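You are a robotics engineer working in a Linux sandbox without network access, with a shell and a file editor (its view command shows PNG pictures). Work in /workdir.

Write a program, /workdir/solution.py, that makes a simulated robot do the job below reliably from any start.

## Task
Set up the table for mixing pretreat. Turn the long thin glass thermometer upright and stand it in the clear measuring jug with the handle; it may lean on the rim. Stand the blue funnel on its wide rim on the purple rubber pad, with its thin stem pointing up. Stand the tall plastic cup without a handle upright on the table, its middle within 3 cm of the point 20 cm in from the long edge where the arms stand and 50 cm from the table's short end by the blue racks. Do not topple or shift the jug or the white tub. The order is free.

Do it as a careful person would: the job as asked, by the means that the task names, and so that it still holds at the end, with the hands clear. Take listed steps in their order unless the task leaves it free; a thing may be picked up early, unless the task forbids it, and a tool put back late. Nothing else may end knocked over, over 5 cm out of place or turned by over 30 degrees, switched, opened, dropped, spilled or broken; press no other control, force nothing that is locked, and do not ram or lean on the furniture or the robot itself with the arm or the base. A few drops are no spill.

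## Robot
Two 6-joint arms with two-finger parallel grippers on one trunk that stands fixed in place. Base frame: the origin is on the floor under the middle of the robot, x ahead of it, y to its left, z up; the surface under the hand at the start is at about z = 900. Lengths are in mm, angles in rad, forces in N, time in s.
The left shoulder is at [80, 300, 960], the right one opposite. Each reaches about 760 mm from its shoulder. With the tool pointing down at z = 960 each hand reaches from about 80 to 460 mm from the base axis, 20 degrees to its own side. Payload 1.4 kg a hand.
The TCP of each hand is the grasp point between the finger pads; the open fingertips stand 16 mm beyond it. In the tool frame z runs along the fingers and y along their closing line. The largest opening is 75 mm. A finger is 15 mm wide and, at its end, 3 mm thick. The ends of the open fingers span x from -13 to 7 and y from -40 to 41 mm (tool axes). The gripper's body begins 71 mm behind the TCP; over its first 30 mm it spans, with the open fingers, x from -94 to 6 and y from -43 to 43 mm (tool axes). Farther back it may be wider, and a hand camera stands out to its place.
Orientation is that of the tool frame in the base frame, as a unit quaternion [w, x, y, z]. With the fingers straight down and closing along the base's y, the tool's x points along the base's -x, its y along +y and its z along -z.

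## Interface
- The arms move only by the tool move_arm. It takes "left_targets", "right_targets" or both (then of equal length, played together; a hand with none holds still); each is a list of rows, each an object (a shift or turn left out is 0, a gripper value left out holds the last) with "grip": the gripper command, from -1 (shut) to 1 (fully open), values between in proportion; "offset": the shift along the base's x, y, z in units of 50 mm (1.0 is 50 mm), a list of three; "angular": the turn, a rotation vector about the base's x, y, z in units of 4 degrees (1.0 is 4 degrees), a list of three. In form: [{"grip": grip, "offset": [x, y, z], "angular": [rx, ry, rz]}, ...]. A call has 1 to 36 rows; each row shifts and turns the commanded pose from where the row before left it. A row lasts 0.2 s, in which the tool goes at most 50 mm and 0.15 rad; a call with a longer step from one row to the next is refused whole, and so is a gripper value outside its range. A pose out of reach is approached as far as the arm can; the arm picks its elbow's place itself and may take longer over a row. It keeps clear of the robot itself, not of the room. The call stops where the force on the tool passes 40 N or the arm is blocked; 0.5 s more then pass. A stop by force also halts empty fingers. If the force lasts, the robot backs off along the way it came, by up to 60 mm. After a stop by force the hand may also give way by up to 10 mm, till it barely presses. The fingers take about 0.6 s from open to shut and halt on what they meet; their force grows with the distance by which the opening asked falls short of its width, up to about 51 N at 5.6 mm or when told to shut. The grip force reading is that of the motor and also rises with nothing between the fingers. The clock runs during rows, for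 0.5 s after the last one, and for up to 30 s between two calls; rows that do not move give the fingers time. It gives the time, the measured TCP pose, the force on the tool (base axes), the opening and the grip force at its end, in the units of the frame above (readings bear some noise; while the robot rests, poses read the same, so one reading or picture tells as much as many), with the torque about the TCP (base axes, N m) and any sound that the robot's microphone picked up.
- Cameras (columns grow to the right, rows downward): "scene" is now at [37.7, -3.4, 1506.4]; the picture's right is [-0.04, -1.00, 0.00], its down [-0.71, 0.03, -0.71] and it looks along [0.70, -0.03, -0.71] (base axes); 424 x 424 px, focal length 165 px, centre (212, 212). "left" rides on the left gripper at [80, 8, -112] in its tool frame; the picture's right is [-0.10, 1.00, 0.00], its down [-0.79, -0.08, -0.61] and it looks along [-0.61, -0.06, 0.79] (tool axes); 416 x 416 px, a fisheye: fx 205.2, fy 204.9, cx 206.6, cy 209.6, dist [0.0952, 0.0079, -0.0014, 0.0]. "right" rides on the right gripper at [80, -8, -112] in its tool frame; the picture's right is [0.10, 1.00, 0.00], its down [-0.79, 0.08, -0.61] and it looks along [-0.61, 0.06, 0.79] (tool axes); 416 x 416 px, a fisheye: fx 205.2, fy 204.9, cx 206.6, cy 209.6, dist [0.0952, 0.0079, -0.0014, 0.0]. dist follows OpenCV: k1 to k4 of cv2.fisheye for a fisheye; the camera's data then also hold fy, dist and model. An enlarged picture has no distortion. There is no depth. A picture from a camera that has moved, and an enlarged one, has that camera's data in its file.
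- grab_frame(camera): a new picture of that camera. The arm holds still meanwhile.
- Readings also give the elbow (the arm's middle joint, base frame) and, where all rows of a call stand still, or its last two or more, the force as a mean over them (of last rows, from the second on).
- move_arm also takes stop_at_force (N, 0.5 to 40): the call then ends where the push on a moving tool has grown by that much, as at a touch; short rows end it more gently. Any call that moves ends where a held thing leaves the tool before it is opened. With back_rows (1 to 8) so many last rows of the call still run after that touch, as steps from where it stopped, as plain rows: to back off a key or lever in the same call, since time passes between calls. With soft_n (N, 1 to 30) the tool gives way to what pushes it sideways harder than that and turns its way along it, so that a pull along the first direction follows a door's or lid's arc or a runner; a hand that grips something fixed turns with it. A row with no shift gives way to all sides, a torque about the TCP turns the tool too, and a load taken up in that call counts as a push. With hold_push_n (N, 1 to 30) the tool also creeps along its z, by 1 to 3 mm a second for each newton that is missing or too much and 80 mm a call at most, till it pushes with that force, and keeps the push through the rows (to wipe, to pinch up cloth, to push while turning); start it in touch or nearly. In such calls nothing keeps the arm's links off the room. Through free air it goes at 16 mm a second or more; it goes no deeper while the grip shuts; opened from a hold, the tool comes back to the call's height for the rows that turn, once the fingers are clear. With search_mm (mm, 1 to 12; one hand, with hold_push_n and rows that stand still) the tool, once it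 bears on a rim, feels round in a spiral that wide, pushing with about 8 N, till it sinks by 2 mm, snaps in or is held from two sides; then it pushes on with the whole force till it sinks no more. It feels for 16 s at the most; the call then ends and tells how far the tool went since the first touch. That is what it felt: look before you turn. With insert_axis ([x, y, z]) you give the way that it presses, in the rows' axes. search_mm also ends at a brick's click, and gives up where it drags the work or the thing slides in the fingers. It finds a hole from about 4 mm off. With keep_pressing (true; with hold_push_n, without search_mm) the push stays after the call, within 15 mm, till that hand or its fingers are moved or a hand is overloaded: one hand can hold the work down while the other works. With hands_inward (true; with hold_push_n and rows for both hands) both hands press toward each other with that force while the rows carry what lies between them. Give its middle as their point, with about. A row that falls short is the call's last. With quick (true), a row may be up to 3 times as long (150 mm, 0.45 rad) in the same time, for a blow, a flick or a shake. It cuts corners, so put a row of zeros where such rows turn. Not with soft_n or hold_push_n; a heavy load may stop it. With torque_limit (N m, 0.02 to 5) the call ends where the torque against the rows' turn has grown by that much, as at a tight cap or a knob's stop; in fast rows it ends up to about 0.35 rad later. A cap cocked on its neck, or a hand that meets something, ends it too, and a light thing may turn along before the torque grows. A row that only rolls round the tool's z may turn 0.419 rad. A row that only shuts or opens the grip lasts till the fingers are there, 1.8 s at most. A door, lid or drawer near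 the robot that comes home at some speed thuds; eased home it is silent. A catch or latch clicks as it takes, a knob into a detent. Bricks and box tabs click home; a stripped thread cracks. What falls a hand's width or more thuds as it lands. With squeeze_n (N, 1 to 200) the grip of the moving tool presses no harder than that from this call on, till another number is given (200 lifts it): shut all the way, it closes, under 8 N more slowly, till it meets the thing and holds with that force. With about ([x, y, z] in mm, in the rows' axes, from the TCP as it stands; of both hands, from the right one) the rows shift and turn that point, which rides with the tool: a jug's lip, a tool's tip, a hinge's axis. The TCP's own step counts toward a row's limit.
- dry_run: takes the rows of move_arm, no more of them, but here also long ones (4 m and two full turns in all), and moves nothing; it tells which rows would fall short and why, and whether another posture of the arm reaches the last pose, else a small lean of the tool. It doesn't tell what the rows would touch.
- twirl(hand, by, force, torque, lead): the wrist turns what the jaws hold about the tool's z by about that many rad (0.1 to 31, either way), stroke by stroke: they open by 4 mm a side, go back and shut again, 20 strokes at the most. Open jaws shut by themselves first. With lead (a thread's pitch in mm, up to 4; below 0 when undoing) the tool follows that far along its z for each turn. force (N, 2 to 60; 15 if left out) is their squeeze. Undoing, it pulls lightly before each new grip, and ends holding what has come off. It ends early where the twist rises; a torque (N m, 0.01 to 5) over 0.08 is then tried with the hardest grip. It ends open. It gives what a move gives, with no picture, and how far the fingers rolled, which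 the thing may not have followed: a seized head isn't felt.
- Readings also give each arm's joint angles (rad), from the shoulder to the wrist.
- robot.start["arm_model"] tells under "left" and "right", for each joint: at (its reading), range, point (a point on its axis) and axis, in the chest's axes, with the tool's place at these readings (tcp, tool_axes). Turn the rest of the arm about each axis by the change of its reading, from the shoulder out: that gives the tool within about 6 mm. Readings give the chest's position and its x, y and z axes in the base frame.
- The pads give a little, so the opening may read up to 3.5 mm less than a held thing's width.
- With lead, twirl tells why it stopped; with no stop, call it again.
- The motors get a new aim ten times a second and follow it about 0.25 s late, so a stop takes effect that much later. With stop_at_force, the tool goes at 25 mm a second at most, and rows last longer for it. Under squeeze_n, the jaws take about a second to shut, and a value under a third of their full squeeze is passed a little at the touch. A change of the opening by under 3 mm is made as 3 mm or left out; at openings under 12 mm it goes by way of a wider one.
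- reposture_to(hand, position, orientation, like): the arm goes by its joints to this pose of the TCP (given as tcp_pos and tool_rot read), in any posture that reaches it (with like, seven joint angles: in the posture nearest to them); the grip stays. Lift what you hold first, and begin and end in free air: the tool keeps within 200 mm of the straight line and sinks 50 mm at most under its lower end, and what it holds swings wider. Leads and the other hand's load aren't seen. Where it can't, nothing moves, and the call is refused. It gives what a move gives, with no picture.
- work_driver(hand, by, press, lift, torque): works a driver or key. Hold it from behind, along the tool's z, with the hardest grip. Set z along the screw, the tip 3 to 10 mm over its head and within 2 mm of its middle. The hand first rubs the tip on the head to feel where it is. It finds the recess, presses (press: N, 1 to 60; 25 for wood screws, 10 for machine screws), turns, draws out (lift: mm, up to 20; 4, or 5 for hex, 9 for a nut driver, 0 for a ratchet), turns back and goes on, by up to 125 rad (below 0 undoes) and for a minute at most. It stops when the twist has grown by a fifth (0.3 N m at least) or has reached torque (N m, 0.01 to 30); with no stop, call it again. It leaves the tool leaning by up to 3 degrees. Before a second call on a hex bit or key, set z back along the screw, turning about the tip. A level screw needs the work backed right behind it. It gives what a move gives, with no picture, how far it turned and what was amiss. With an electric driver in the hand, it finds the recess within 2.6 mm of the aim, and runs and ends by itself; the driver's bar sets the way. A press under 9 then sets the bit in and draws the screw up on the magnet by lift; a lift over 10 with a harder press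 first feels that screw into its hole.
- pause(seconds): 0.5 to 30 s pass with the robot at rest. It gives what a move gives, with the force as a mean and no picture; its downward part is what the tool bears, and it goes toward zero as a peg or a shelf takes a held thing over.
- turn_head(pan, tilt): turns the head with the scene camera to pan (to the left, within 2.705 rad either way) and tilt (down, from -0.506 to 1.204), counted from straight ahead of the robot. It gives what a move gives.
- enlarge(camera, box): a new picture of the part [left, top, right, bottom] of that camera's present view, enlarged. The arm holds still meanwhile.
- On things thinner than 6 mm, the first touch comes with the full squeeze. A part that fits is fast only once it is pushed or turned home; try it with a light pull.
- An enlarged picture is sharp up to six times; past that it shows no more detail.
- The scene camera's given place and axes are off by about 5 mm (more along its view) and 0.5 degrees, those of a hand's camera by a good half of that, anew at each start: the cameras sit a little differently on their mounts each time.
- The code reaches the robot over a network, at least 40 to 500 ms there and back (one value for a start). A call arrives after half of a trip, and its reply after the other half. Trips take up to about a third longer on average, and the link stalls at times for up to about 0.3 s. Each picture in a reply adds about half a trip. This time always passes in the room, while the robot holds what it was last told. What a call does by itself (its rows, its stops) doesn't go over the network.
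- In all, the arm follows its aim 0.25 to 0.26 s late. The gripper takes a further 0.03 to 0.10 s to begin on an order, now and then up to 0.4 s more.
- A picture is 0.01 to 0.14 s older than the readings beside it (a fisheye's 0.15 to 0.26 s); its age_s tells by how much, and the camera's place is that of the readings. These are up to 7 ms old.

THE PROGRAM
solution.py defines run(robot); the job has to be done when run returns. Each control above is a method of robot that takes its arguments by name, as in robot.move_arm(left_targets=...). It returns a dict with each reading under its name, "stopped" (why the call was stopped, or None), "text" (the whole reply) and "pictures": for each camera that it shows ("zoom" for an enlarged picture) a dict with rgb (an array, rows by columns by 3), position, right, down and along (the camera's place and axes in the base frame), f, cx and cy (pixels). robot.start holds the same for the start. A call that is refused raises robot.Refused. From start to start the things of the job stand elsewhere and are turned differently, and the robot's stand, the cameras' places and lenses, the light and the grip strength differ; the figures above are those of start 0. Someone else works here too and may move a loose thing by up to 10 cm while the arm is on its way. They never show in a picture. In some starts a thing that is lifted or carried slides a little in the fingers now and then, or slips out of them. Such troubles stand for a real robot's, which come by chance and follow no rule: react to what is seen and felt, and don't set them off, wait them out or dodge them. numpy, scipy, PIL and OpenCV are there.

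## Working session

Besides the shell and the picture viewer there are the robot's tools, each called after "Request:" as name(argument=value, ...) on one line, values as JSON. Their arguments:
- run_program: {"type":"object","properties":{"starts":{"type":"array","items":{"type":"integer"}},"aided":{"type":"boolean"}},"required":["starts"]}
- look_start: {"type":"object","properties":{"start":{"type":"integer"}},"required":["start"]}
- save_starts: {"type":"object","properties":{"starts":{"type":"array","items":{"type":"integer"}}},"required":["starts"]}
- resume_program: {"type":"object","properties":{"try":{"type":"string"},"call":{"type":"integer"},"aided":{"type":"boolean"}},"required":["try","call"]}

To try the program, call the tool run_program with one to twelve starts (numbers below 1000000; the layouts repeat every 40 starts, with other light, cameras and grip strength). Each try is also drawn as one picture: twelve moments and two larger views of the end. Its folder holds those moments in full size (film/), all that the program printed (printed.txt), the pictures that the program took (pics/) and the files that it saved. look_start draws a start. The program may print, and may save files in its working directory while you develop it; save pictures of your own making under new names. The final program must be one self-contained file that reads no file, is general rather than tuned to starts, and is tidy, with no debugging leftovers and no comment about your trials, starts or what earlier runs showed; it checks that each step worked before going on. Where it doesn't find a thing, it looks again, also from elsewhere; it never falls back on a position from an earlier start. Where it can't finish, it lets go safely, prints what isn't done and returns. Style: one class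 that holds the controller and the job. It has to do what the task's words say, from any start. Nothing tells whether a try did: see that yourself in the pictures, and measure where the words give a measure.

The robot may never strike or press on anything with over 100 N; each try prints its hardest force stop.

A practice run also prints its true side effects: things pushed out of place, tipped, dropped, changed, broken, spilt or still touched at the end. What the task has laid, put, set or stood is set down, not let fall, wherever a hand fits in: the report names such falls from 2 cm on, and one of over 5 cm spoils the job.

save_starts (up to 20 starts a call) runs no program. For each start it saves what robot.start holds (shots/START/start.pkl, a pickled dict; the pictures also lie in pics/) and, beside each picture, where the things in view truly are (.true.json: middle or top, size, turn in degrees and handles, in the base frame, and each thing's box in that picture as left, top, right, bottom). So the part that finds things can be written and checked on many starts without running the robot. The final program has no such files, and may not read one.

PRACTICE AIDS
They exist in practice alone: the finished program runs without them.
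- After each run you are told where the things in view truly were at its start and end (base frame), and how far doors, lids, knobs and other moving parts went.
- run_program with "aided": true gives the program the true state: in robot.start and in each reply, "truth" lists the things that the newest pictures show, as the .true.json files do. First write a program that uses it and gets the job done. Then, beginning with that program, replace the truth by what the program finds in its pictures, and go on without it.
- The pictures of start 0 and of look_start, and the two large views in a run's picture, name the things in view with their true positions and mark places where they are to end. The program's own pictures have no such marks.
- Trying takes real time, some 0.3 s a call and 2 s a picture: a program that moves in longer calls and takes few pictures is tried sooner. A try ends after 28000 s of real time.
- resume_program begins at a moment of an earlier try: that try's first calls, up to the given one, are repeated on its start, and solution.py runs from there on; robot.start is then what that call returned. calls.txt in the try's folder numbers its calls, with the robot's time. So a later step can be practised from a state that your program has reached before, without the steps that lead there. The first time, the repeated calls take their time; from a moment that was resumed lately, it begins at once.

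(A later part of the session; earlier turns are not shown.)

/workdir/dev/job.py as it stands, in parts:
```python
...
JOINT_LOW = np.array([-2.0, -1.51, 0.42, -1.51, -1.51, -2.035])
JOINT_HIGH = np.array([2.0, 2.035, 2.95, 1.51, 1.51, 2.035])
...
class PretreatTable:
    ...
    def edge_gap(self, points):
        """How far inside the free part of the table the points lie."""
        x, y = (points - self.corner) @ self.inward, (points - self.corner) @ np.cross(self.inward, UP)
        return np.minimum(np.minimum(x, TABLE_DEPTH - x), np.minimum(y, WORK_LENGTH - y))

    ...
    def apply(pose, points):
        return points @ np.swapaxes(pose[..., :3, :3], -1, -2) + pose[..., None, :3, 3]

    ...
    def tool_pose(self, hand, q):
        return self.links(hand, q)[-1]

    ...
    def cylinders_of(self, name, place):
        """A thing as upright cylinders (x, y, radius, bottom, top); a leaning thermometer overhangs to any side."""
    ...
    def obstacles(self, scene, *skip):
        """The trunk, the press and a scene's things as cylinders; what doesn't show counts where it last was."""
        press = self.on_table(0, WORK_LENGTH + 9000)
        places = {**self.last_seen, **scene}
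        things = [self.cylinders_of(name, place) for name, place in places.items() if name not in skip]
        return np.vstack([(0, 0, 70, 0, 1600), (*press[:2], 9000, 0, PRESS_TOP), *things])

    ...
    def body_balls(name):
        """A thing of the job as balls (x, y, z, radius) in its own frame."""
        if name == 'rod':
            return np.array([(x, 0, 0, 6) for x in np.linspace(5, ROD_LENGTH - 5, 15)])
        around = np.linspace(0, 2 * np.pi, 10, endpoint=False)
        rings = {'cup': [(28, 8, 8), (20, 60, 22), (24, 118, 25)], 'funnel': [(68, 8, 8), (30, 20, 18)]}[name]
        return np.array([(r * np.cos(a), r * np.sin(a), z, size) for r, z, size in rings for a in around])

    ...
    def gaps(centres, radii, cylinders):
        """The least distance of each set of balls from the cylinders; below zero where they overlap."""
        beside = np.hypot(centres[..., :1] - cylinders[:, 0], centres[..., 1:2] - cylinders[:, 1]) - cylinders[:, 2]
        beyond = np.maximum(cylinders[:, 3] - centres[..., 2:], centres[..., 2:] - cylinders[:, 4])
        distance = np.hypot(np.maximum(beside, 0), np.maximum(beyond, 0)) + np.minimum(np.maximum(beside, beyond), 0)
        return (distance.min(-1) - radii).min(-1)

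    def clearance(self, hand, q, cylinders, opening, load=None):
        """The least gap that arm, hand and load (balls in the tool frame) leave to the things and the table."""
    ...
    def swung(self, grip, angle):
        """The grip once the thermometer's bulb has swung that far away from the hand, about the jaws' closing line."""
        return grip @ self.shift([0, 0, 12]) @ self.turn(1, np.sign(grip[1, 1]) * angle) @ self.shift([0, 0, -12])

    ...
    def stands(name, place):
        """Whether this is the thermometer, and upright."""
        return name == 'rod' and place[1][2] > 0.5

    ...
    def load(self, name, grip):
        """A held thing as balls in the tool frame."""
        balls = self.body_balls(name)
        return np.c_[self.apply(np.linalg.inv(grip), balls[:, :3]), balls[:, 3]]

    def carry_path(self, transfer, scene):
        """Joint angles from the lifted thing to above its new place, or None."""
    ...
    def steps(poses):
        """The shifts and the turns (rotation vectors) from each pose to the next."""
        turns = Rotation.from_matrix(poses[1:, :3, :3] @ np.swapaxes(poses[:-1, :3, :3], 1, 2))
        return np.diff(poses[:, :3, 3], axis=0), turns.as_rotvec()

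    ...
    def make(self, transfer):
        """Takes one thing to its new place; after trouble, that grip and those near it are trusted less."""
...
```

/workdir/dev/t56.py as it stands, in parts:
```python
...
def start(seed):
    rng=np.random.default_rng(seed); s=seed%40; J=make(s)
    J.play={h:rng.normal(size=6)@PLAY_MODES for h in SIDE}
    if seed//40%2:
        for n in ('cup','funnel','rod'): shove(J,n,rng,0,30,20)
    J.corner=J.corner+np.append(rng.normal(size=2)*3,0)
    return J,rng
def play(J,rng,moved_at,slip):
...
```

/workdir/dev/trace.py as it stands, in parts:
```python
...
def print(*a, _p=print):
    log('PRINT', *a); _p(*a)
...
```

```bash
cd /workdir; cat src/b_optics.py src/c_find.py
```

```text
    # ------------------------------------------------------------------ optics

    @staticmethod
    def unit(v):
        return v / np.maximum(np.linalg.norm(v, axis=-1, keepdims=True), 1e-9)

    @staticmethod
    def heading(angle):
        return np.stack([np.cos(angle), np.sin(angle), np.zeros_like(angle)], -1)

    @staticmethod
    def as_view(shot):
        """A picture with its camera; the colours are smoothed, and raised so that their logarithm is tame."""
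        rgb = np.asarray(shot['rgb'], np.float32)
        return {'eye': np.array(shot['position'], float),
                'axes': np.array([shot['right'], shot['down'], shot['along']], float),
                'focal': np.array([shot['f'], shot.get('fy', shot['f'])], float),
                'centre': np.array([shot['cx'], shot['cy']], float),
                'dist': shot['dist'] if shot.get('model') == 'fisheye' else None,
                'rgb': cv2.GaussianBlur(rgb + 12, (0, 0), 0.8),
                'hidden': np.zeros(rgb.shape[:2], bool)}

    @staticmethod
    def displaced(view, change):
        """The view with its camera shifted by change[:3] and turned by change[3:6] degrees."""
        turn = Rotation.from_rotvec(change[3:6], degrees=True).as_matrix()
        return dict(view, eye=view['eye'] + change[:3], axes=view['axes'] @ turn.T)

    @staticmethod
    def project(view, points):
        d = (np.asarray(points, float) - view['eye']) @ view['axes'].T
        if view['dist'] is None:
            return view['centre'] + view['focal'] * d[..., :2] / np.maximum(d[..., 2:], 1.0)
        r = np.maximum(np.linalg.norm(d[..., :2], axis=-1, keepdims=True), 1e-9)
        angle = np.arctan2(r, d[..., 2:])
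        bent = angle * np.polyval([*view['dist'][::-1], 1.0], angle ** 2)
        return view['centre'] + view['focal'] * d[..., :2] * bent / r

    def ray(self, view, pixels):
        xy = (np.asarray(pixels, float) - view['centre']) / view['focal']
        depth = np.ones_like(xy[..., :1])
        if view['dist'] is not None:
            angle = bent = np.maximum(np.linalg.norm(xy, axis=-1, keepdims=True), 1e-9)
            for _ in range(8):
                angle = bent / np.polyval([*view['dist'][::-1], 1.0], angle ** 2)
            xy, depth = xy * np.sin(angle) / bent, np.cos(angle)
        return self.unit(np.concatenate([xy, depth], -1) @ view['axes'])

    def cast(self, view, pixels, height):
        """Where the pixels' rays come down to that height."""
        d = self.ray(view, pixels)
        return view['eye'] + d * (height - view['eye'][2]) / np.minimum(d[..., 2:], -1e-3)

    @staticmethod
    def sample(image, pixels):
        """The image's values at a two-dimensional array of pixels."""
        grid = np.clip(pixels - 0.5, -9, 9999).astype(np.float32)
        return cv2.remap(image, grid[..., 0], grid[..., 1], cv2.INTER_LINEAR, borderMode=cv2.BORDER_REPLICATE)

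    @staticmethod
    def in_sight(view, pixels):
        size = np.array(view['hidden'].shape[::-1])
        at = np.clip(pixels, 0, size - 1).astype(int)
        return ((pixels > 3) & (pixels < size - 3)).all(-1) & ~view['hidden'][at[..., 1], at[..., 0]]

    def trace(self, view, points, tangents):
        """Pixels of an outline and its outward normals in the picture."""
        pixels = self.project(view, points)
        along = self.unit(self.project(view, points + 0.1 * tangents) - pixels)
        return pixels, np.stack([-along[..., 1], along[..., 0]], -1)

    def segment(self, a, b, step):
        t = np.arange(0.5, np.linalg.norm(b - a) / step) * step
        way = self.unit(b - a)
        return a + np.outer(t, way), np.tile(way, (len(t), 1))

    def outline(self, name, foot, eye, step):
        """Points and tangents of the outline of an upright turned thing, and of its top rim."""
        profile = np.array(PROFILE[name])
        offset = eye - foot
        far, bearing = np.hypot(*offset[:2]), np.arctan2(offset[1], offset[0])
        rises = np.diff(np.vstack([[0, 0], profile, [0, profile[-1, 1]]]), axis=0)
        points, tangents = [], []
        for k, (r, z) in enumerate(profile):
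            a = np.linspace(0, 2 * np.pi, max(8, int(2 * np.pi * r / step)), endpoint=False)
            below, above = (dz * (far * np.cos(a - bearing) - r) > dr * (offset[2] - z) for dr, dz in rises[k:k + 2])
            convex = rises[k, 0] * rises[k + 1, 1] > rises[k, 1] * rises[k + 1, 0]
            shown = ((below != above) & convex) | (k == len(profile) - 1 and r > 10)
            points.append(r * self.heading(a[shown]) + z * UP)
            tangents.append(self.heading(a[shown] + np.pi / 2) * np.where(above & ~below, -1, 1)[shown, None]
                            * (-1 if k == len(profile) - 1 and offset[2] < z else 1))
        for (r, z), (dr, dz) in zip(profile[:-1], rises[1:-1]):
            cosine = (r + dr / dz * (offset[2] - z)) / far
            for side in (1, -1) if abs(cosine) < 1 and dz > step else ():
                out = self.heading(bearing + side * np.arccos(cosine))
                p, t = self.segment(r * out + z * UP, (r + dr) * out + (z + dz) * UP, step)
                points.append(p)
                tangents.append(side * t)
        return foot + np.vstack(points), np.vstack(tangents)

    def support(self, view, points, tangents, blur, excused=0.0):
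        """How well each of many outlines runs along edges of the picture (up to 1); a share may be lost in glare."""
        pixels, normals = self.trace(view, points, tangents)
        light = np.log(cv2.GaussianBlur(view['rgb'].mean(-1), (0, 0), blur))
        slope = self.sample(np.dstack(np.gradient(light)[::-1]), pixels)
        aligned, total = (slope * normals).sum(-1) ** 2, (slope ** 2).sum(-1)
        seen = self.in_sight(view, pixels)
        merit = ((2 * aligned - total) / (total + (0.007 / blur) ** 2) * seen).sum(1)
        count = np.maximum(seen.sum(1), 0.75 * seen.sum(1).max() + 1)
        washed_out = (seen & (self.sample(light, pixels) > np.log(GLARE))).sum(1)
        return merit / (count - np.minimum(washed_out, excused * count))

    def nearest_edges(self, view, pixels, normals, width):
        """For each pixel, how far along its normal the likeliest edge lies, and how well it shows (0 to 1)."""
        steps = np.arange(-np.ceil(2 * width) - 1, np.ceil(2 * width) + 1.1, 0.5)
        line = pixels[:, None] + steps[:, None] * normals[:, None]
        sideways = 1.2 * (normals[:, None, ::-1] * [-1, 1])
        tone = sum(self.sample(view['rgb'], line + k * sideways) for k in (-1, 0, 1))
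        tone /= tone.mean(1, keepdims=True) + 1
        slope = np.sqrt(((tone[:, 3:-1] - tone[:, 1:-3]) ** 2).mean(-1))
        left, mid, right, steps = slope[:, :-2], slope[:, 1:-1], slope[:, 2:], steps[3:-3]
        peaks = (mid >= left) & (mid > right)
        merit = peaks * mid ** 2 / (mid ** 2 + 0.03 ** 2) * np.exp(-0.5 * (steps / width) ** 2)
        best = np.arange(len(merit)), merit.argmax(1)
        between = (left - right)[best] / np.minimum((left - 2 * mid + right)[best], -1e-9)
        return steps[best[1]] + 0.25 * np.clip(between, -2, 2), merit[best] * self.in_sight(view, pixels)

    def fit_edges(self, model, start, spread, widths, prior=None):
        """Adjusts parameters till the outlines that model(x, x_held) lists as (view, points, tangents) lie on edges.

        Returns the parameters and, for each outline, how well it is borne out (0 to 1).
        """
        x, spread = np.array(start, float), np.array(spread, float)
        prior = x.copy() if prior is None else prior
        for width in widths:
            parts = model(x, x)
            traces = [self.trace(*part) for part in parts]
            found = [self.nearest_edges(part[0], *trace, width) for part, trace in zip(parts, traces)]
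            gap, merit = (np.concatenate(column) for column in zip(*found))
            pixels, normals = (np.vstack(column) for column in zip(*traces))
            jacobian = np.array([
                ((np.vstack([self.project(v, p) for v, p, _ in model(x + nudge, x)]) - pixels) * normals).sum(1)
                for nudge in np.diag(0.01 * spread)]).T / (0.01 * spread)
            step = np.zeros(len(x))
            for _ in range(3):
                weight = merit / (1 + ((gap - jacobian @ step) / (0.7 * width)) ** 2) / (0.5 * (width + 1) ** 2)
                step = np.linalg.solve(jacobian.T @ (jacobian * weight[:, None]) + np.diag(spread ** -2),
                                       jacobian.T @ (weight * gap) + (prior - x) / spread ** 2)
            x += step
        seen = [max(self.in_sight(part[0], trace[0]).sum(), 12) for part, trace in zip(parts, traces)]
        return x, [merit.sum() / count for (_, merit), count in zip(found, seen)]

    def stitch(self, tiles):
        """One view from enlargements of the same picture, with their exposures matched."""
        focal = tiles[0]['focal']
        corners = np.array([(np.array(c) - t['centre']) * focal / t['focal']
                            for t in tiles for c in ((0, 0), t['hidden'].shape[::-1])])
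        centre, size = -corners.min(0), tuple(int(n) for n in np.ptp(corners, axis=0))
        total, weights = np.zeros((*size[::-1], 3), np.float32), np.zeros((*size[::-1], 1), np.float32)
        for tile in tiles:
            scale = focal / tile['focal']
            warp = np.c_[np.diag(scale), centre - scale * tile['centre'] + (scale - 1) / 2]
            tone = cv2.warpAffine(np.log(tile['rgb']), warp, size, borderMode=cv2.BORDER_REPLICATE)
            cover = cv2.dilate(cv2.warpAffine(np.ones(tile['hidden'].shape, np.uint8), warp, size), np.ones((5, 5)))
            weight = np.minimum(cv2.distanceTransform(cover, cv2.DIST_L1, 3), 200)[..., None] ** 2
            shared = (weights * weight)[..., 0] > 0
            if shared.any():
                tone += np.median(total[shared] / weights[shared] - tone[shared], axis=0)
            total += tone * weight
            weights += weight
        return dict(tiles[0], centre=centre, rgb=np.exp(total / np.maximum(weights, 1e-6)), hidden=weights[..., 0] < 5)

    # ------------------------------------------------------------------ finding things

    def on_table(self, x, y):
        """The point x in from the near edge and y along from the short end."""
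        return self.corner + np.multiply.outer(x, self.inward) + np.multiply.outer(y, np.cross(self.inward, UP))

    def edge_gap(self, points):
        """How far inside the free part of the table the points lie."""
        x, y = (points - self.corner) @ self.inward, (points - self.corner) @ np.cross(self.inward, UP)
        return np.minimum(np.minimum(x, TABLE_DEPTH - x), np.minimum(y, WORK_LENGTH - y))

    def table_edges(self, corner, inward):
        along = np.cross(inward, UP)
        far = corner + TABLE_DEPTH * inward
        return [self.segment(corner, corner + WORK_LENGTH * along, 12), self.segment(corner, far, 12),
                self.segment(far, far + WORK_LENGTH * along, 12)]

    def find_table(self, view):
        """Finds the table's corner by the racks, and how far the scene camera sits from where it is said to."""
        light = np.log(view['rgb'].mean(-1))

        def rise(points, way):
            inside, outside = (self.sample(light, self.project(view, points + k * np.array(way))) for k in (1, -1))
            return np.clip(inside - outside, -0.1, 0.25).mean(1)

        xs, ys = np.arange(180.0, 620.0, 3.0), np.arange(50.0, 900.0, 3.0)
        lines = np.stack(np.broadcast_arrays(xs[:, None], np.linspace(-350, 200, 60), TABLE_Z), -1)
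        far = rise(lines + [TABLE_DEPTH, 0, 0], (-18, 0, 0))
        near = xs[(rise(lines, (7, 0, 0)) + cv2.dilate(far, np.ones((15, 1)))[:, 0]).argmax()]
        lines = np.stack(np.broadcast_arrays(near + np.linspace(30, 720, 60), ys[:, None], TABLE_Z), -1)
        end = ys[(rise(lines, (0, -8, 0)) + rise(lines, (0, -30, 0))).argmax()]

        def model(x, _):
            edges = self.table_edges(np.array([x[6], x[7], TABLE_Z]), self.heading(x[8]))
            return [(self.displaced(view, x), *edge) for edge in edges]

        x, merits = self.fit_edges(model, [0] * 6 + [near, end, 0], [3, 3, 3, 0.4, 0.4, 0.4, 30, 30, 0.005],
                                   (8, 6, 4, 3, 2, 1.5, 1))
        if min(merits) < 0.35:
            return False
        self.head_error, self.corner, self.inward = x[:6], np.array([x[6], x[7], TABLE_Z]), self.heading(x[8])
        return True

    def tint(self, view):
        """The logarithm of the view's colours against that of the bare table."""
        spots = self.on_table(*np.meshgrid(np.arange(10, TABLE_DEPTH, 15), np.arange(10, WORK_LENGTH, 15)))
        pixels = self.project(view, spots)
        tones = self.sample(view['rgb'], pixels)[self.in_sight(view, pixels)]
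        if len(tones) < 20:
            tones = view['rgb'].reshape(-1, 3)
        return np.log(view['rgb'] / np.median(tones[tones.sum(1) >= np.median(tones.sum(1))], axis=0))

    def excess(self, view, colour):
        """By how much each pixel is of that colour; below zero where it isn't."""
        red, green, blue = np.moveaxis(self.tint(view), -1, 0)
        redness = np.minimum(red - green, red - blue) - 0.5 * np.abs(green - blue)
        return {'red': redness - 0.25,
                'pale red': redness - 0.09,
                'yellow': np.minimum(red - blue, green - blue) - 0.27,
                'blue': np.minimum(blue - red - 0.35, blue - green - 0.2),
                'white': np.minimum(red, green) + 0.45,
                'purple': np.minimum(np.minimum(red, blue) - green - 0.08, -0.6 - green)}[colour]

    def patches(self, view, colour):
        """Patches of a colour as (strength, pixels), the strongest first."""
        excess = self.excess(view, colour)
        count, labels, stats, _ = cv2.connectedComponentsWithStats(((excess > 0) & ~view['hidden']).astype(np.uint8))
        strengths = np.bincount(labels.ravel(), np.maximum(excess, 0).ravel(), count)
        order = [k for k in np.argsort(-strengths) if k > 0 and stats[k, cv2.CC_STAT_AREA] >= 3]
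        return [(strengths[k], np.argwhere(labels == k)[:, ::-1] + 0.5) for k in order[:60]]

    def rank_places(self, view, name, feet):
        """How well the outline of an upright cup, jug or tub shows with its foot at each of these places."""
        (r0, _), (r1, height), (rim, top) = PROFILE[name][0], PROFILE[name][1], PROFILE[name][-1]
        offset = view['eye'] - feet
        bearing = np.arctan2(offset[:, 1], offset[:, 0])[:, None]
        radius_at_eye = r0 + (r1 - r0) / height * offset[:, 2:]
        half = np.arccos(np.clip(radius_at_eye / np.hypot(offset[:, :1], offset[:, 1:2]), -1, 1))
        around = np.linspace(0, 2 * np.pi, 16, endpoint=False)
        up = np.linspace(0.08, 0.88, 7)[:, None]
        base = bearing + half * np.linspace(-1, 1, 9)
        wall = [(out * (r0 + (r1 - r0) * up) + height * up * UP, out * (r1 - r0) + height * UP + 0 * up)
                for out in (self.heading(bearing + half), self.heading(bearing - half))]
        rings = [(r0 * self.heading(base), self.heading(base + np.pi / 2)),
                 (rim * self.heading(bearing + around) + top * UP, self.heading(bearing + around + np.pi / 2))]
        points, tangents = (np.concatenate(column, axis=1) for column in zip(*wall, *rings))
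        return self.support(view, feet[:, None] + points, tangents, 0.9, 0.38 * (name == 'jug'))

    def fit_upright(self, view, name, foot):
        """The foot of an upright thing that stands about there, and how well its outline shows."""
        def model(x, held):
            points, tangents = self.outline(name, np.append(held, foot[2]), view['eye'], 4)
            return [(view, points + np.append(x - held, 0), tangents)]

        scale = view['focal'][0] / np.linalg.norm(foot - view['eye'])
        x, (merit,) = self.fit_edges(model, foot[:2], [15, 15], [max(1.2, scale * w) for w in (8, 5, 3, 2, 1.5, 1.5)])
        return np.append(x, foot[2]), merit

    def masked(self, view, *bodies):
        """The view with the pictures of these convex sets of points marked as hidden."""
        hidden = view['hidden'].astype(np.uint8)
        for points in bodies:
            hull = cv2.convexHull(np.clip(self.project(view, points), -3000, 3000).astype(np.int32))
            cv2.fillConvexPoly(hidden, hull, 1)
            cv2.polylines(hidden, [hull], True, 1, 7)
        return dict(view, hidden=hidden > 0)

    def without(self, view, feet):
        """The view with upright things, given by name and foot, marked as hidden."""
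        for name, foot in feet.items():
            rings = [foot + r * self.heading(np.linspace(0, 2 * np.pi, 24)) + z * UP for r, z in PROFILE[name]]
            view = self.masked(view, *(np.vstack(pair) for pair in zip(rings, rings[1:])))
        return view

    def find_vessel(self, view, name, taken, near=None):
        """The foot of the upright cup, jug or tub; it doesn't share a place with any of the feet in taken."""
        xs, ys = np.meshgrid(np.arange(25, TABLE_DEPTH - 20, 5), np.arange(25, WORK_LENGTH, 6))
        feet = self.on_table(xs.ravel(), ys.ravel())
        if near is not None:
            feet = feet[np.linalg.norm(feet - near, axis=1) < 130]
        for foot in taken:
            feet = feet[np.linalg.norm(feet - foot, axis=1) > 70]
        merits, leads = self.rank_places(view, name, feet), []
        for _ in range(3):
            best = feet[merits.argmax()]
            leads.append(self.fit_upright(view, name, best)[0])
            merits[np.linalg.norm(feet - best, axis=1) < 30] = -1
        merits = self.rank_places(view, name, np.array(leads))
        return leads[merits.argmax()] if merits.max() > MIN_MERIT[name] else None

    def find_handle(self, view, jug):
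        """The ways that the jug's handle may point, by the dark strip that it makes."""
        ways = self.heading(np.radians(np.arange(0.0, 360.0, 2.0)))
        strips = jug + np.linspace(95, 98, 14)[:, None] * ways[:, None] + np.outer(np.linspace(38, 120, 14), UP)
        across = self.unit(np.cross(strips - view['eye'], UP))
        side_on = (across * ways[:, None]).sum(-1, keepdims=True) ** 2
        half = np.sqrt(7 ** 2 * side_on + 12 ** 2 * (1 - side_on))
        light = np.log(view['rgb'].mean(-1))
        outside, inside = (np.array([self.sample(light, self.project(view, strips + side * (half + step) * across))
                                     for side in (1, -1)]) for step in (1.4, -1.4))
        merits = np.clip(outside - inside, -0.03, 0.05).mean(-1).min(0)
        return ways[2::5][merits.reshape(-1, 5).max(1) > merits.max() - 0.012]

    def find_funnel(self, view, pad):
        """The foot of the funnel where it stands on its rim, on the table or on the pad."""
        for _, pixels in self.patches(view, 'blue'):
            middle = self.cast(view, pixels.mean(0), TABLE_Z + 25)
            area = len(pixels) * (np.linalg.norm(middle - view['eye']) / view['focal'][0]) ** 2
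            if self.edge_gap(middle) > 0 and 3000 < area < 16000:
                on_pad = pad is not None and self.pad_gap(pad, middle) < 40
                guess = np.append(middle[:2], TABLE_Z + on_pad * PAD_SIZE[2])
                guesses = [guess, *(guess + 12 * self.heading(np.arange(6) * np.pi / 3))]
                foot, merit = max((self.fit_upright(view, 'funnel', at) for at in guesses), key=lambda fit: fit[1])
                if merit > 0.55:
                    return foot
        return None

    def pad_gap(self, pad, point):
        """How far the point lies outside the pad, seen from above; below zero inside it."""
        offset = point - pad[0]
        return np.maximum(abs(offset @ pad[1]) - PAD_SIZE[0] / 2, abs(offset @ np.cross(pad[1], UP)) - PAD_SIZE[1] / 2)

    def find_pad(self, view):
        """The middle of the pad's top and the way of its length: where it covers most purple and least bare table."""
        step = 2.5
        xs, ys = np.meshgrid(np.arange(0, TABLE_DEPTH, step), np.arange(0, WORK_LENGTH, step))
        spots = self.on_table(xs, ys) + PAD_SIZE[2] * UP
        pixels = self.project(view, spots - 4 * UP)
        purple, white = ((self.sample(self.excess(view, colour), pixels) > 0) & self.in_sight(view, pixels)
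                         for colour in ('purple', 'white'))
        votes = cv2.morphologyEx(purple.astype(np.float32), cv2.MORPH_OPEN, np.ones((2, 2))) - white
        around = spots[:73, :73] - spots[36, 36]
        best = 1200 / step ** 2, None
        for way in self.heading(np.radians(np.arange(0.0, 180.0, 4.0))):
            shape = (self.pad_gap((0, way), around) < 2).astype(np.float32)
            cover = cv2.filter2D(votes, -1, shape, borderType=cv2.BORDER_CONSTANT)
            if cover.max() > best[0]:
                best = cover.max(), (spots[cover > 0.98 * cover.max()].mean(0), way)
        return best[1]

    def find_lying_rod(self, view):
        """The lower end of the thermometer and its direction, where it lies on the table."""
        marks, lit = [], dict(view, hidden=view['hidden'] | (self.tint(view)[..., 0] < -1.2))
        for colour in ('red', 'yellow'):
            spots = [(strength, self.cast(view, pixels.mean(0), TABLE_Z + ROD_RADIUS), len(pixels))
                     for strength, pixels in self.patches(lit, colour)]
            marks.append([(strength, p) for strength, p, count in spots if self.edge_gap(p) > -140
                          and count * (np.linalg.norm(p - view['eye']) / view['focal'][0]) ** 2 < 700])
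        pairs = [(a * b, bulb, collar) for a, bulb in marks[0] for b, collar in marks[1]
                 if abs(np.linalg.norm(collar - bulb) - COLLAR_AT + BULB_AT) < 20
                 and self.edge_gap((bulb + collar) / 2) > 0]
        if not pairs:
            return None
        _, bulb, collar = max(pairs, key=lambda pair: pair[0])
        way = self.unit(collar - bulb)
        return (bulb + collar) / 2 - way * (BULB_AT + COLLAR_AT) / 2, way

    def find_standing_rod(self, view, jug):
        """The lower end of the thermometer and its direction, where its shaft runs from its collar into the jug."""
        floor = jug + [(x, y, 10) for x in range(-48, 49, 2) for y in range(-48, 49, 2) if np.hypot(x, y) < 49]
        best = MIN_MERIT['rod'], None
        for (_, pixels), side in itertools.product(self.patches(view, 'yellow')[:3], (-1, 1)):
            ray = self.ray(view, pixels.mean(0))
            nearest = (floor - view['eye']) @ ray
            spare = (COLLAR_AT - 5) ** 2 - np.sum((floor - view['eye']) ** 2, 1) + nearest ** 2
            ways = self.unit(view['eye'] + np.outer(nearest + side * np.sqrt(np.maximum(spare, 0)), ray) - floor)
            fits = (spare > 0) & (ways[:, 2] > 0.75) & (np.hypot(*(floor + ways * 135 / ways[:, 2:] - jug).T[:2]) < 68)
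            if fits.any():
                ends, ways = floor[fits, None], ways[fits, None]
                across = SHAFT_RADIUS * self.unit(np.cross(ways, view['eye'] - ends))
                axis = ends + np.arange(5, COLLAR_AT - 20, 5)[:, None] * ways
                points = np.hstack([axis + across, axis - across])
                merits = self.support(view, points, ways + 0 * points, 0.9)
                if merits.max() > best[0]:
                    best = merits.max(), (ends[merits.argmax(), 0], ways[merits.argmax(), 0])
        return best[1]

    def fit_marks(self, view, marks, spread, doubt, bulb='red'):
        """Adjusts parameters till bulb and collar, which marks(x) gives, are where the picture shows them.

        Looks up to about doubt mm from where they are expected. Returns the parameters, the independent ways in which
        they may still be off (one standard deviation in each row), and the colours that were seen.
        """
        x, seen = np.zeros(len(spread)), {}
        for k, colour in enumerate((bulb, 'yellow')):
            expected = marks(x)[k]
            scale = view['focal'][0] / np.linalg.norm(expected - view['eye'])
            spots = [(min(strength / scale ** 2, 10), pixels.mean(0)) for strength, pixels in self.patches(view, colour)
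                     if len(pixels) < (300, 700)[k] * scale ** 2]
            weights = [strength * np.exp(-2 * np.sum((at - self.project(view, expected)) ** 2) / (scale * doubt) ** 2)
                       for strength, at in spots]
            if spots and max(weights) > 1:
                seen[colour] = k, spots[np.argmax(weights)][1], scale

        def misfit(x):
            pixels = self.project(view, marks(x * spread))
            return np.concatenate([x] + [(pixels[k] - at) / (1.5 * scale) for k, at, scale in seen.values()])

        fit = least_squares(misfit, x)
        return fit.x * spread, np.linalg.cholesky(np.linalg.inv(fit.jac.T @ fit.jac)).T * spread, list(seen)
```

```bash
cd /workdir; cat src/g_look.py
```

```text
    # ------------------------------------------------------------------ looking

    def enlarged(self, middle, size):
        """A square of the scene camera's picture, enlarged."""
        width = self.lens['hidden'].shape[0]
        size = int(np.clip(size, 72, width))
        left, top = (int(np.clip(m - size / 2, 0, width - size)) for m in middle)
        reply = self.robot.enlarge(camera='scene', box=[left, top, left + size, top + size])
        return self.as_view(reply['pictures']['zoom'])

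    def close_up(self, points):
        """The scene camera's view of these points."""
        pixels = self.project(self.displaced(self.lens, self.head_error), points)
        view = self.enlarged((pixels.min(0) + pixels.max(0)) / 2, np.ptp(pixels, axis=0).max() + 16)
        return self.displaced(view, self.head_error)

    def view_round(self, foot, radius, height):
        """The scene camera's view of an upright cylinder."""
        ring = foot + radius * self.heading(np.arange(8) * np.pi / 4)
        return self.close_up(np.vstack([ring, ring + height * UP]))

    def overview(self, rows):
        """The scene camera's view of the whole work area, put together from that many rows of enlargements.

        With more than one row, it also takes in what overhangs the near edge.
        """
        focal, centre = self.lens['focal'][0], self.lens['centre']
        size, span = 0.87 * focal / rows ** 0.8, min(2.4 * focal, 2 * centre[0])
        columns = sorted(np.linspace(-1, 1, int(span / size + 1.15)) * (span - size) / 2, key=abs)
        return self.stitch([self.enlarged(centre + [u, v], size)
                            for v in (size - 0.87 * focal) / 2 + 0.94 * size * np.arange(rows) for u in columns])

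    def hand_view(self, hand):
        """The hand camera's view, placed by the readings, with the gripper marked as hidden."""
        view = self.as_view(self.robot.grab_frame(camera=hand)['pictures'][hand])
        half = self.width(hand) / 2
        tip = [(7, 0, 16), (-6, 0, 16), (7, 3, 16), (7, 0, -8), (7, 6, -8), (-20, 0, -8), (-20, 6, -8)]
        root = tip[3:] + [(7, 2, -70), (7, 25, -45), (7, 25, -75), (-94, 2, -62), (-94, 25, -62)]
        parts = [(np.array(part) + [0, half, 0]) * [1, side, 1] for part in (tip, root) for side in (1, -1)]
        body = np.array([(x, y, z) for x, z in ((8, -58), (-20, -160), (40, -160)) for y in np.linspace(-62, 62, 5)])
        return self.masked(view, *(self.apply(self.read_pose(hand), part) for part in (*parts, body)))

    def strayed(self, hand, modes):
        """The play of the joints, changed by so much in each of its modes."""
        return self.play[hand] + modes @ PLAY_MODES

    def as_read(self, hand, modes):
        """What takes true points to where the readings would put them, if the play is changed that way."""
        q = self.read_joints(hand)
        return self.tool_pose(hand, q) @ np.linalg.inv(self.tool_pose(hand, q + self.strayed(hand, modes)))

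    def moved(self, pose, points, tangents):
        return self.apply(pose, points), tangents @ np.swapaxes(pose[..., :3, :3], -1, -2)

    def best_fit(self, view, outlines, guesses, model, spread, prior, width=4.0):
        """Fits a model from the few guesses whose outlines the picture supports best, seeking edges that far."""
        def oddness(x):
            return 0.004 * np.sum(((x - prior) / spread) ** 2, -1)

        merits, fits = self.support(view, *outlines, 0.9 + width / 4.5) - oddness(guesses), []
        for _ in range(int(width) - 1):
            start = guesses[merits.argmax()]
            merits[np.abs((guesses - start) / spread).max(1) < 0.6] = -1
            fits.append(self.fit_edges(model, start, spread, [*np.arange(width, 1.5, -1), 1.5, 1.2, 1.2], prior))
        return max(fits, key=lambda fit: fit[1][0] + 0.1 * sum(fit[1][1:]) - oddness(fit[0]))

    @staticmethod
    def strewn(prior, spread, count):
        """Parameter sets that are strewn round the prior."""
        return prior + spread * np.random.default_rng(0).normal(size=(count, len(prior)))

    def sight_upright(self, hand, name, doubt):
        """From the hand camera's view of the cup or funnel: the play of the joints and its foot, or None.

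        Where the hand missed it before and the scene camera still shows it, a fainter outline will do.
        """
        view, foot = self.hand_view(hand), self.scene[name]
        edges = [(points[::2], tangents[::2]) for points, tangents in self.table_edges(self.corner, self.inward)[1:]]

        def outline(x):
            eye = self.apply(np.linalg.inv(self.as_read(hand, x[:6])), view['eye'][None])[0]
            return self.outline(name, foot, eye - np.append(x[6:], 0), 3)

        def parts(x, held):
            back = self.as_read(hand, x[..., :6])
            thing = self.moved(back @ self.shift(x[..., 6:] @ np.eye(2, 3)), *outline(held))
            return [thing] + [self.moved(back, *edge) for edge in edges]

        prior, spread = np.zeros(8), np.append([doubt] * 6, [5 * doubt + 1.5] * 2)
        guesses = self.strewn(prior, spread, int(5000 * doubt))
        outlines = [np.concatenate(column, 1) for column in zip(*parts(guesses, prior))]
        x, merits = self.best_fit(view, outlines, guesses, lambda x, held: [(view, *part) for part in parts(x, held)],
                                  spread, prior, 3 + 5 * doubt)
        faint = any(np.linalg.norm(foot - place) < 15 for place in self.missed[name])
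        if merits[0] > SIGHT_MERIT[name] * (0.8 if faint else 1.0):
            return self.strayed(hand, x[:6]), foot + np.append(x[6:], 0)
        self.missed[name].append(foot)
        return None

    def sight_rod(self, hand, doubt):
        """From the hand camera's view of the thermometer: the play of the joints and its place, or None."""
        view, (end, way) = self.hand_view(hand), self.scene['rod']
        axis, tangents = (np.vstack([part, part]) for part in self.segment(end + 25 * way, end + 270 * way, 5))
        across = np.outer(np.repeat([1, -1], len(axis) // 2), self.unit(np.cross(way, view['eye'] - end)))

        def placed(x):
            return self.as_read(hand, x[..., :6]) @ self.shift(x[..., 6:8] @ np.eye(2, 3))

        def marks(x):
            return self.apply(placed(x), end + np.outer([BULB_AT, COLLAR_AT], way))

        def shaft(u):
            x = by_marks + u @ leeway
            return self.moved(placed(x), axis + (SHAFT_RADIUS + x[..., 8, None, None]) * across, tangents)

        by_marks, leeway, seen = self.fit_marks(view, marks, np.append([doubt] * 6, [4, 4, 0.7]), 30)
        prior, spread = np.zeros(9), np.ones(9)
        guesses = self.strewn(prior, spread, 4000)
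        u, (merit,) = self.best_fit(view, shaft(guesses), guesses, lambda u, _: [(view, *shaft(u))], spread, prior)
        shaft_shows = merit > SIGHT_MERIT['rod']
        x = by_marks + u @ leeway * shaft_shows
        return (self.strayed(hand, x[:6]), (end + np.append(x[6:8], 0), way)) if seen or shaft_shows else None

    def sight_held(self, hand, name, grip):
        """The grip in which the hand camera sees the cup or funnel, or None if it doesn't see it in the hand."""
        view, tool = self.hand_view(hand), self.read_pose(hand)

        def frame(x):
            swing = self.shift(x[..., :3]) @ self.turn(1, x[..., 3]) @ self.turn(0, x[..., 4])
            return tool @ np.linalg.inv(grip) @ self.shift(grip[:3, 3]) @ swing @ self.shift(-grip[:3, 3])

        def outline(x):
            return self.outline(name, np.zeros(3), self.apply(np.linalg.inv(frame(x)), view['eye'][None])[0], 3)

        def model(x, held):
            return [(view, *self.moved(frame(x), *outline(held)))]

        fits = []
        for swing in (0.03, 0.3):
            guesses = np.array(list(itertools.product((-8, -4, 0, 4, 8), (-3, 0, 3), np.arange(-24, 7, 3),
                                                      swing * np.linspace(-2.5, 2.5, 11), (-0.06, 0, 0.06))), float)
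            fits.append(self.best_fit(view, self.moved(frame(guesses), *outline(np.zeros(5))), guesses, model,
                                      np.array([5, 3, 8, swing, 0.05]), np.zeros(5)))
            if fits[0][1][0] > 0.7:
                break
        x, merits = fits[-1] if fits[-1][1][0] > fits[0][1][0] + 0.15 else fits[0]
        seen = np.linalg.inv(frame(x)) @ tool
        tip = self.apply(seen, np.array([[6.5, 0, 16.0]]))[0]
        return seen if merits[0] > SIGHT_MERIT[name] and tip[2] < PROFILE[name][-1][1] + 4 else None

    def without_arm(self, view, hand):
        """The scene camera's view with a hand and its forearm marked as hidden."""
        corners = np.array(list(itertools.product((-0.85, 0.85), repeat=3)))
        elbow, forearm, _, tool = self.links(hand, self.true_joints(hand))
        centres = self.apply(tool, HAND_BALLS[:, :3])
        balls = [centre + radius * corners for centre, radius in zip(centres, HAND_BALLS[:, 3])]
        return self.masked(view, np.vstack([link[:3, 3] + ARM_RADIUS * corners for link in (elbow, forearm)]), *balls)

    def sight_again(self, name, hand):
        """Makes sure with the scene camera where the jug, the cup or the funnel stands; how far from where it was.

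        Where glare swallows the thing, the last survey holds.
        """
        before = self.scene[name]
        view = self.without_arm(self.view_round(before, 150, 145), hand)
        foot, merit = self.fit_upright(view, name, before)
        if name == 'funnel' and merit < 0.5:
            foot = self.find_funnel(view, self.scene.get('pad'))
        elif name != 'funnel' and self.rank_places(view, name, foot[None])[0] < 0.45:
            foot = self.find_vessel(view, name, [], before)
        if foot is not None:
            self.scene[name] = foot
        elif np.median(view['rgb']) < GLARE:
            raise self.Trouble(f'the {name} is not where it was')
        return np.linalg.norm(self.scene[name] - before)

    def sight_held_rod(self, hand, grip, in_jug):
        """The grip in which the scene camera sees the held thermometer, and the colours of its marks that show."""
        tool = self.true_pose(hand)

        def frame(x):
            swing = self.shift(x[:3]) @ self.turn(1, x[3]) @ self.turn(2, x[4])
            return tool @ np.linalg.inv(grip) @ self.shift([grip[0, 3], 0, 0]) @ swing @ self.shift([-grip[0, 3], 0, 0])

        def marks(x):
            return self.apply(frame(x), np.outer([BULB_AT, COLLAR_AT], [1, 0, 0]))

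        margins = 45 * np.vstack([np.eye(3), -np.eye(3)])
        view = self.close_up(np.vstack([marks(np.zeros(5)) + margin for margin in margins]))
        if in_jug:
            x, _, seen = self.fit_marks(view, marks, np.array([1.5, 7, 7, 0.02, 0.02]), 22, 'pale red')
        else:
            x, _, seen = self.fit_marks(view, marks, np.array([7, 5, 5, 0.1, 0.1]), 55)
        return np.linalg.inv(frame(x)) @ tool, seen

    def sight_swing(self, hand, grip):
        """How far the scene camera sees the held thermometer swung in the fingers; 0 if its bulb doesn't show."""
        best = 1.0, 0.0
        for swings in np.radians([np.arange(8.0, 64.0), np.arange(60.0, 116.0)]):
            frames = self.true_pose(hand) @ np.linalg.inv(self.swung(grip, swings))
            bulbs = (frames @ self.shift([BULB_AT, 0, 0]))[:, :3, 3]
            view = self.close_up(np.vstack([bulbs + 20 * UP, bulbs - 20 * UP]))
            scales = view['focal'][0] / np.linalg.norm(bulbs - view['eye'], axis=1)
            for strength, pixels in self.patches(view, 'pale red'):
                misses = np.linalg.norm(self.project(view, bulbs) - pixels.mean(0), axis=1) / scales
                likeness = np.minimum(strength / scales ** 2, 20) * (len(pixels) < 300 * scales ** 2)
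                best = max(best, *zip(likeness * np.exp(-2 * (misses / 45) ** 2), swings))
        return best[1]

    def aim_head(self, pan):
        self.reading = self.robot.turn_head(pan=float(pan), tilt=self.head_tilt)
        self.lens = self.as_view(self.robot.grab_frame(camera='scene')['pictures']['scene'])

    def face_table(self):
        """Aims the head at the table and finds its edges."""
        for tilt, rows in ((0.81, 1), (0.81, 2), (0.73, 2), (0.89, 2)):
            self.head_tilt = tilt
            self.aim_head(0)
            if self.find_table(self.overview(rows)):
                return
        raise self.Trouble('the table does not show')

    def view_from(self, hand, bearing):
        """The hand camera's view from high over the near edge, or None if there is no room for the hand there.

        The table's edges in that view tell the play of the joints.
        """
        lookout = np.array([bearing, *LOOKOUT, 0, 0])
        path = self.empty_path(hand, lookout)
        if path is None or self.clearance(hand, lookout, self.obstacles(self.scene), self.width(hand)) < 15:
            return None
        self.follow(hand, path, 0.9)
        view, edges = self.hand_view(hand), self.table_edges(self.corner, self.inward)

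        def parts(x):
            return [self.moved(self.as_read(hand, x), *edge) for edge in edges]

        prior, spread = np.zeros(6), np.ones(6)
        guesses = self.strewn(prior, spread, 6000)
        outlines = [np.concatenate(column, 1) for column in zip(*parts(guesses))]
        x, merits = self.best_fit(view, outlines, guesses, lambda x, _: [(view, *part) for part in parts(x)],
                                  spread, prior, 6)
        if min(merits[0], merits[2]) > 0.4:
            self.play[hand] = self.strayed(hand, x)
        (eye,), axes = self.moved(np.linalg.inv(self.as_read(hand, prior)), view['eye'][None], view['axes'])
        return dict(view, eye=eye, axes=axes)

    def gauge(self, hand):
        """The play of an arm's joints."""
        self.view_from(hand, -0.15 * SIDE[hand])
        self.go_home(hand)
        return self.play[hand]

    def take_stock(self, view):
        """Adds to the scene what it lacks and the view shows."""
        for name in THINGS:
            feet = {other: foot for other, foot in self.scene.items() if other in PROFILE}
            if name in self.scene:
                continue
            if name == 'pad':
                place = self.find_pad(view)
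            elif name == 'rod':
                place = self.find_lying_rod(view)
            elif name == 'funnel':
                place = self.find_funnel(view, self.scene.get('pad'))
            else:
                place = self.find_vessel(self.without(view, feet), name, feet.values())
            if place is not None:
                self.scene[name] = place

    def look_in_jug(self, view=None):
        """Adds the thermometer to a scene that lacks it, if it stands in the jug."""
        if 'jug' in self.scene and 'rod' not in self.scene:
            view = view or self.view_round(self.scene['jug'], 120, ROD_LENGTH)
            place = self.find_standing_rod(view, self.scene['jug'])
            if place is not None:
                self.scene['rod'] = self.scene['jug'], place[1]

    def look_over(self, rows):
        """Adds to the scene what the scene camera shows; pad, jug and tub may stay hidden once they were seen."""
        if len(self.scene) < len(THINGS):
            self.take_stock(self.displaced(self.overview(rows), self.head_error))
            for name in self.last_seen.keys() - TASKS.keys():
                self.scene.setdefault(name, self.last_seen[name])
            self.look_in_jug()
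            if 'jug' in self.scene and 'rod' not in self.scene:
                self.aim_head(0.6 * np.arctan2(self.scene['jug'][1], self.scene['jug'][0]))
                self.look_in_jug()
                self.aim_head(0)

    def survey(self):
        """Looks at the whole table; for what doesn't show, more closely, then with the hands' cameras, then again."""
        self.last_seen.update(self.scene)
        self.scene = {}
        self.look_over(1)
        self.look_over(2)
        for hand in SIDE:
            if len(self.scene) < len(THINGS):
                for bearing in (0.1, -0.4, -0.9):
                    if view := self.view_from(hand, SIDE[hand] * bearing):
                        self.take_stock(view)
                        self.look_in_jug(view)
                self.go_home(hand)
        self.look_over(2)

    def is_done(self, name):
        place = self.scene.get(name)
        if place is None:
            return False
        if name == 'cup':
            return np.linalg.norm(place - self.on_table(SPOT_IN, SPOT_ALONG)) < 21
        if name == 'funnel':
            return 'pad' in self.scene and self.pad_gap(self.scene['pad'], place) < -24
        return self.stands(name, place)
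```

```bash
cd /workdir; ls /tmp/sw_*.pkl | wc -l; grep -l "sw_" dev/*.py; cat dev/t57.py | head -30; sed -n 45,70p dev/t56.py; nproc; sed -n 1,25p dev/t35.py
```

```text
40
dev/t58.py
dev/t59.py
dev/t61.py
exec(open('dev/t42.py').read().split("def one")[0])
import itertools, glob
from PIL import Image, ImageDraw
fs=sorted(glob.glob('dev/stuck/*.pkl'),key=lambda f:int(f.split('/')[-1][:-4]))
W=Image.new('RGB',(400*4,330*((len(fs)+3)//4)),'white'); d=ImageDraw.Draw(W)
for i,f in enumerate(fs):
    J=PretreatTable.__new__(PretreatTable); J.__dict__.update(pickle.load(open(f,'rb')))
    ox,oy=400*(i%4),330*(i//4); px=lambda p:(ox+(600-p[1])*0.29,oy+(1120-p[0])*0.29)
    circ=lambda p,r,c:d.ellipse([px(p)[0]-r*.29,px(p)[1]-r*.29,px(p)[0]+r*.29,px(p)[1]+r*.29],outline=c)
    d.polygon([px(J.on_table(a,b)) for a,b in ((0,0),(766,0),(766,1000),(0,1000))],outline='gray')
    for h in SIDE: circ(J.mount(h),15,'black')
    S=J.scene; circ(S['cup'],49,'green'); circ(S['funnel'],58,'blue'); circ(S['jug'],60,'black'); circ(S['tub'],47,'gray'); circ(S['pad'][0],40,'purple'); circ(J.on_table(200,500),8,'green')
    d.line([px(S['jug']),px(S['jug']+113*J.true_handle[0])],'black')
    if not J.stands('rod',S['rod']): d.line([px(S['rod'][0]),px(S['rod'][0]+300*S['rod'][1])],'orange',2); circ(S['rod'][0],10,'red')
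    d.text((ox+5,oy+5),f,'black')
    o=[]
    for n in TASKS:
        if n=='rod' and J.stands(n,S[n]): continue
        src=J.site(n,S[n],S); dest=J.destination(n,S); tg=dest is not None and J.site(n,dest,S)
        o.append('%s D%.0f src %s tgt %s'%(n,J.remoteness(S[n] if n!='rod' else S[n][0]+150*S[n][1])[0],[round(float(src[h][0].min()),1) for h in SIDE],tg and [round(float(tg[h][0].min()),1) for h in SIDE]))
    print(f,' | '.join(o))
W.save('dev/stuck.png')
            if free(J,n,q,0):
                J.scene[n]=q; J.mistrust[n,m['hand']][m['number']]+=1.5; o.append('SLIP-'+n[0]); names=names if n in names else (*names,n); continue
        dest=J.destination(n,J.scene); final=dest is not None and np.allclose(np.hstack(dest),np.hstack(m['place']))
        o.append(n[0]+m['hand'][0]+('' if final else '*')); J.scene[n]=m['place']; J.laid[n].append(m['place'])
        if n=='rod' and final and rng.uniform()<0.6: J.scene[n]=(m['place'][0],np.array([0.6,0,0.8]))
        names=tuple(x for x in names if x!=n)+(() if final else (n,))
    o.append('LONG'); return o,False
def one(seed):
    J,rng=start(seed); t0=time.time()
    o,ok=play(J,rng,int(rng.integers(5)),0.15)
    if not ok: pickle.dump(J.__dict__,open('dev/stuck/%d.pkl'%seed,'wb'))
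    return '%d %s %.0fs '%(seed,'ok' if ok else 'FAIL',time.time()-t0)+' '.join(o)
if __name__=='__main__':
    with Pool(2) as p:
        for r in p.imap_unordered(one,range(int(sys.argv[1]),int(sys.argv[2])) if len(sys.argv)==3 else list(map(int,sys.argv[1:]))): print(r,flush=True)
2
import sys; sys.argv=[sys.argv[0]]+sys.argv[1:]
exec(open('dev/t13.py').read().split("if __name__")[0])
def stats(J,h,p,load,cyl):
    if p is None: return 'None'
    T=J.tool_pose(h,p); off,tw=J.steps(T) if hasattr(J,'steps') else (np.diff(T[:,:3,3],axis=0),Rotation.from_matrix(T[1:,:3,:3]@np.swapaxes(T[:-1,:3,:3],1,2)).as_rotvec())
    w=np.maximum(np.linalg.norm(off,axis=1)/50,np.linalg.norm(tw,axis=1)/.15)
    mid=J.apply(T,load[:,:3]).mean(-2); H=mid[1:,2]-900; E=J.edge_gap(mid)[1:]; g=J.clearance(h,p,cyl,10,load)
    return 'res %.2f '%np.minimum(p-JOINT_LOW,JOINT_HIGH-p).min()+'rows %4.1f meanH %3.0f maxH %3.0f minE %4.0f over %.1f gap %3.0f/%3.0f/%3.0f'%(w.sum(),H@w/w.sum(),H.max(),E.min(),w@(E<30+H/4),g[0],g[3:-3].min(),g[-1])
for s in map(int,sys.argv[1:]):
    J=make(s); names=('cup','funnel','rod')
    for k in range(7):
        m=J.next_transfer(names)
        if m is None: print(s,'stuck'); break
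        n,h=m['name'],m['hand']; G=m['grip']; dest=J.destination(n,J.scene); final=dest is not None and np.allclose(np.hstack(dest),np.hstack(m['place'])); jug=final and n=='rod'
        if n=='rod':
            A=J.key_poses(n,h,m['from'],G,False); B=J.key_poses(n,h,m['to'],G,jug); load=J.load(n,G); cyl=J.obstacles(J.scene,n)
            a,b=J.joints_for(h,A[2]),J.joints_for(h,B[2])
            p=J.free_path(h,a,b,cyl,10,load) if jug else J.level_path(h,A[2],B[2],cyl,load)
            t0=time.time(); p2=J.low_path(h,a,b,cyl,load)
            print(s,'jug ' if jug else 'stop',stats(J,h,p,load,cyl),' || ',stats(J,h,p2,load,cyl),'%.1fs'%(time.time()-t0),flush=True)
            if jug: break
        J.scene[n]=m['place']
        if final: names=tuple(x for x in names if x!=n)
```

```bash
cd /workdir; export OMP_NUM_THREADS=1; mkdir -p /tmp/rc; cat > dev/t62.py <<'EOF'
exec(open('dev/t56.py').read().split("def one(seed)")[0])
def one(seed):
    J,rng=start(seed); out=[]
    ch=J.choose
    def choose(names):
        m=ch(names)
        if m is not None and m['name']=='rod' and 'raked' not in m:
            out.append((copy.deepcopy({k:v for k,v in J.__dict__.items() if k in('scene','play','corner','inward','handle','last_seen')}),copy.deepcopy(m)))
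        return m
    J.choose=choose
    play(J,rng,-1,0.0); pickle.dump(out,open('/tmp/rc/%d.pkl'%seed,'wb')); return len(out)
if __name__=='__main__':
    with Pool(2) as p: print(sum(p.map(one,range(80),1)))
EOF
time python3 dev/t62.py
```

```text
133
real	2m25.377s
user	4m37.595s
sys	0m5.484s
```

```bash
cd /workdir; export OMP_NUM_THREADS=1; cat > dev/t63.py <<'EOF'
exec(open('dev/t42.py').read().split("def one")[0])
import glob, copy, itertools
from scipy.optimize import minimize
TH=np.radians(np.arange(-100,121,2.)); Z0=50
def judge(J,m,p):
    h,g=m['hand'],m['grip']; T=J.tool_pose(h,p); off,tw=J.steps(T)
    w=np.append(0,np.maximum(np.linalg.norm(off,axis=1)/50,np.linalg.norm(tw,axis=1)/.15)); t=w.cumsum()*0.2*1.35/0.6
    F=T[:,None]@np.linalg.inv(J.swung(g,TH))[None]; balls=J.body_balls('rod'); C=J.apply(F,balls[:,:3]); H=C[:,:,0,2]
    cyl=np.vstack([J.cylinders_of(n,J.scene[n]) for n in ('cup','funnel','tub')])
    hit=J.gaps(C,balls[:,3],cyl)<-3
    res=[]
    for dur in (1.0,99):
        s=0
        for k in range(1,len(p)):
            j=Z0; bad=False
            for i in range(k,len(p)):
                while H[i,j]<905 and j!=Z0: j+=1 if j<Z0 else -1
                if t[i]-t[k]<dur:
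                    for _ in range(25):
                        d=1 if H[i,min(j+1,len(TH)-1)]<H[i,j] else -1 if H[i,max(j-1,0)]<H[i,j] else 0
                        if d==0 or H[i,j+d]<905: break
                        j+=d; bad|=hit[i,j]
                bad|=hit[i,j]
                if bad: break
            s+=w[k]*bad
        res.append(s)
    mid=C[:,Z0].mean(-2); Hh=mid[:,2]-900; E=J.edge_gap(mid); gp=J.clearance(h,p,J.obstacles(J.scene,'rod'),10,J.load('rod',g))
    return [*res,w.sum(),Hh@w/w.sum(),w@(E<30+Hh/4),w@(E<60+Hh/3),gp[3:-3].min(),np.minimum(p-JOINT_LOW,JOINT_HIGH-p).min()]
def one(a):
    f,variants=a; seed=int(f.split('/')[-1][:-4]); out=[]
    for d,m in pickle.load(open(f,'rb')):
        J=make(seed%40); J.__dict__.update(d); o=[]
        for v in variants:
            J.V=v; t0=time.time(); p=carry(J,m); dt=time.time()-t0
            o.append([np.nan]*9 if p is None else judge(J,m,p)+[dt])
        out.append((seed,J.stands('rod',m['place']),o))
    return out
exec(open('dev/var63.py').read())
if __name__=='__main__':
    np.set_printoptions(precision=2,suppress=True,linewidth=200)
    with Pool(2) as p: R=sum(p.map(one,[(f,VARIANTS) for f in sorted(glob.glob('/tmp/rc/*.pkl'))],1),[])
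    pickle.dump(R,open('/tmp/r63.pkl','wb'))
    print('hit1s hitAll rows meanH over over2 mingap reserve secs')
    for jug in (True,False):
        A=np.array([o for s,j,o in R if j==jug]); print('jug' if jug else 'stop',len(A))
        for k,v in enumerate(VARIANTS): print('  ',v,np.nanmean(A[:,k],0),'none',np.isnan(A[:,k,0]).sum(),'any',(A[:,k,0]>0).sum(),'mingap %.0f'%np.nanmin(A[:,k,6]),'maxrows %.0f'%np.nanmax(A[:,k,2]))
EOF
cat > dev/var63.py <<'EOF'
VARIANTS=[None]
def carry(J,m): return J.carry_path(m,J.scene)
EOF
time python3 dev/t63.py
```

```text
multiprocessing.pool.RemoteTraceback: 
"""
Traceback (most recent call last):
  File "/workdir/dev/t63.py", line 35, in one
    o.append([np.nan]*9 if p is None else judge(J,m,p)+[dt])
                                          ~~~~~^^^^^^^
  File "/workdir/dev/t63.py", line 6, in judge
    h,g=m['hand'],m['grip']; T=J.tool_pose(h,p); off,tw=J.steps(T)
                                                        ^^^^^^^
AttributeError: 'PretreatTable' object has no attribute 'steps'
"""

The above exception was the direct cause of the following exception:

Traceback (most recent call last):
  File "/workdir/dev/t63.py", line 41, in <module>
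    with Pool(2) as p: R=sum(p.map(one,[(f,VARIANTS) for f in sorted(glob.glob('/tmp/rc/*.pkl'))],1),[])
                             ~~~~~^^^^^^^^^^^^^^^^^^^^^^^^^^^^^^^^^^^^^^^^^^^^^^^^^^^^^^^^^^^^^^^^^^
AttributeError: 'PretreatTable' object has no attribute 'steps'

real	0m24.585s
user	0m40.226s
sys	0m7.846s
```

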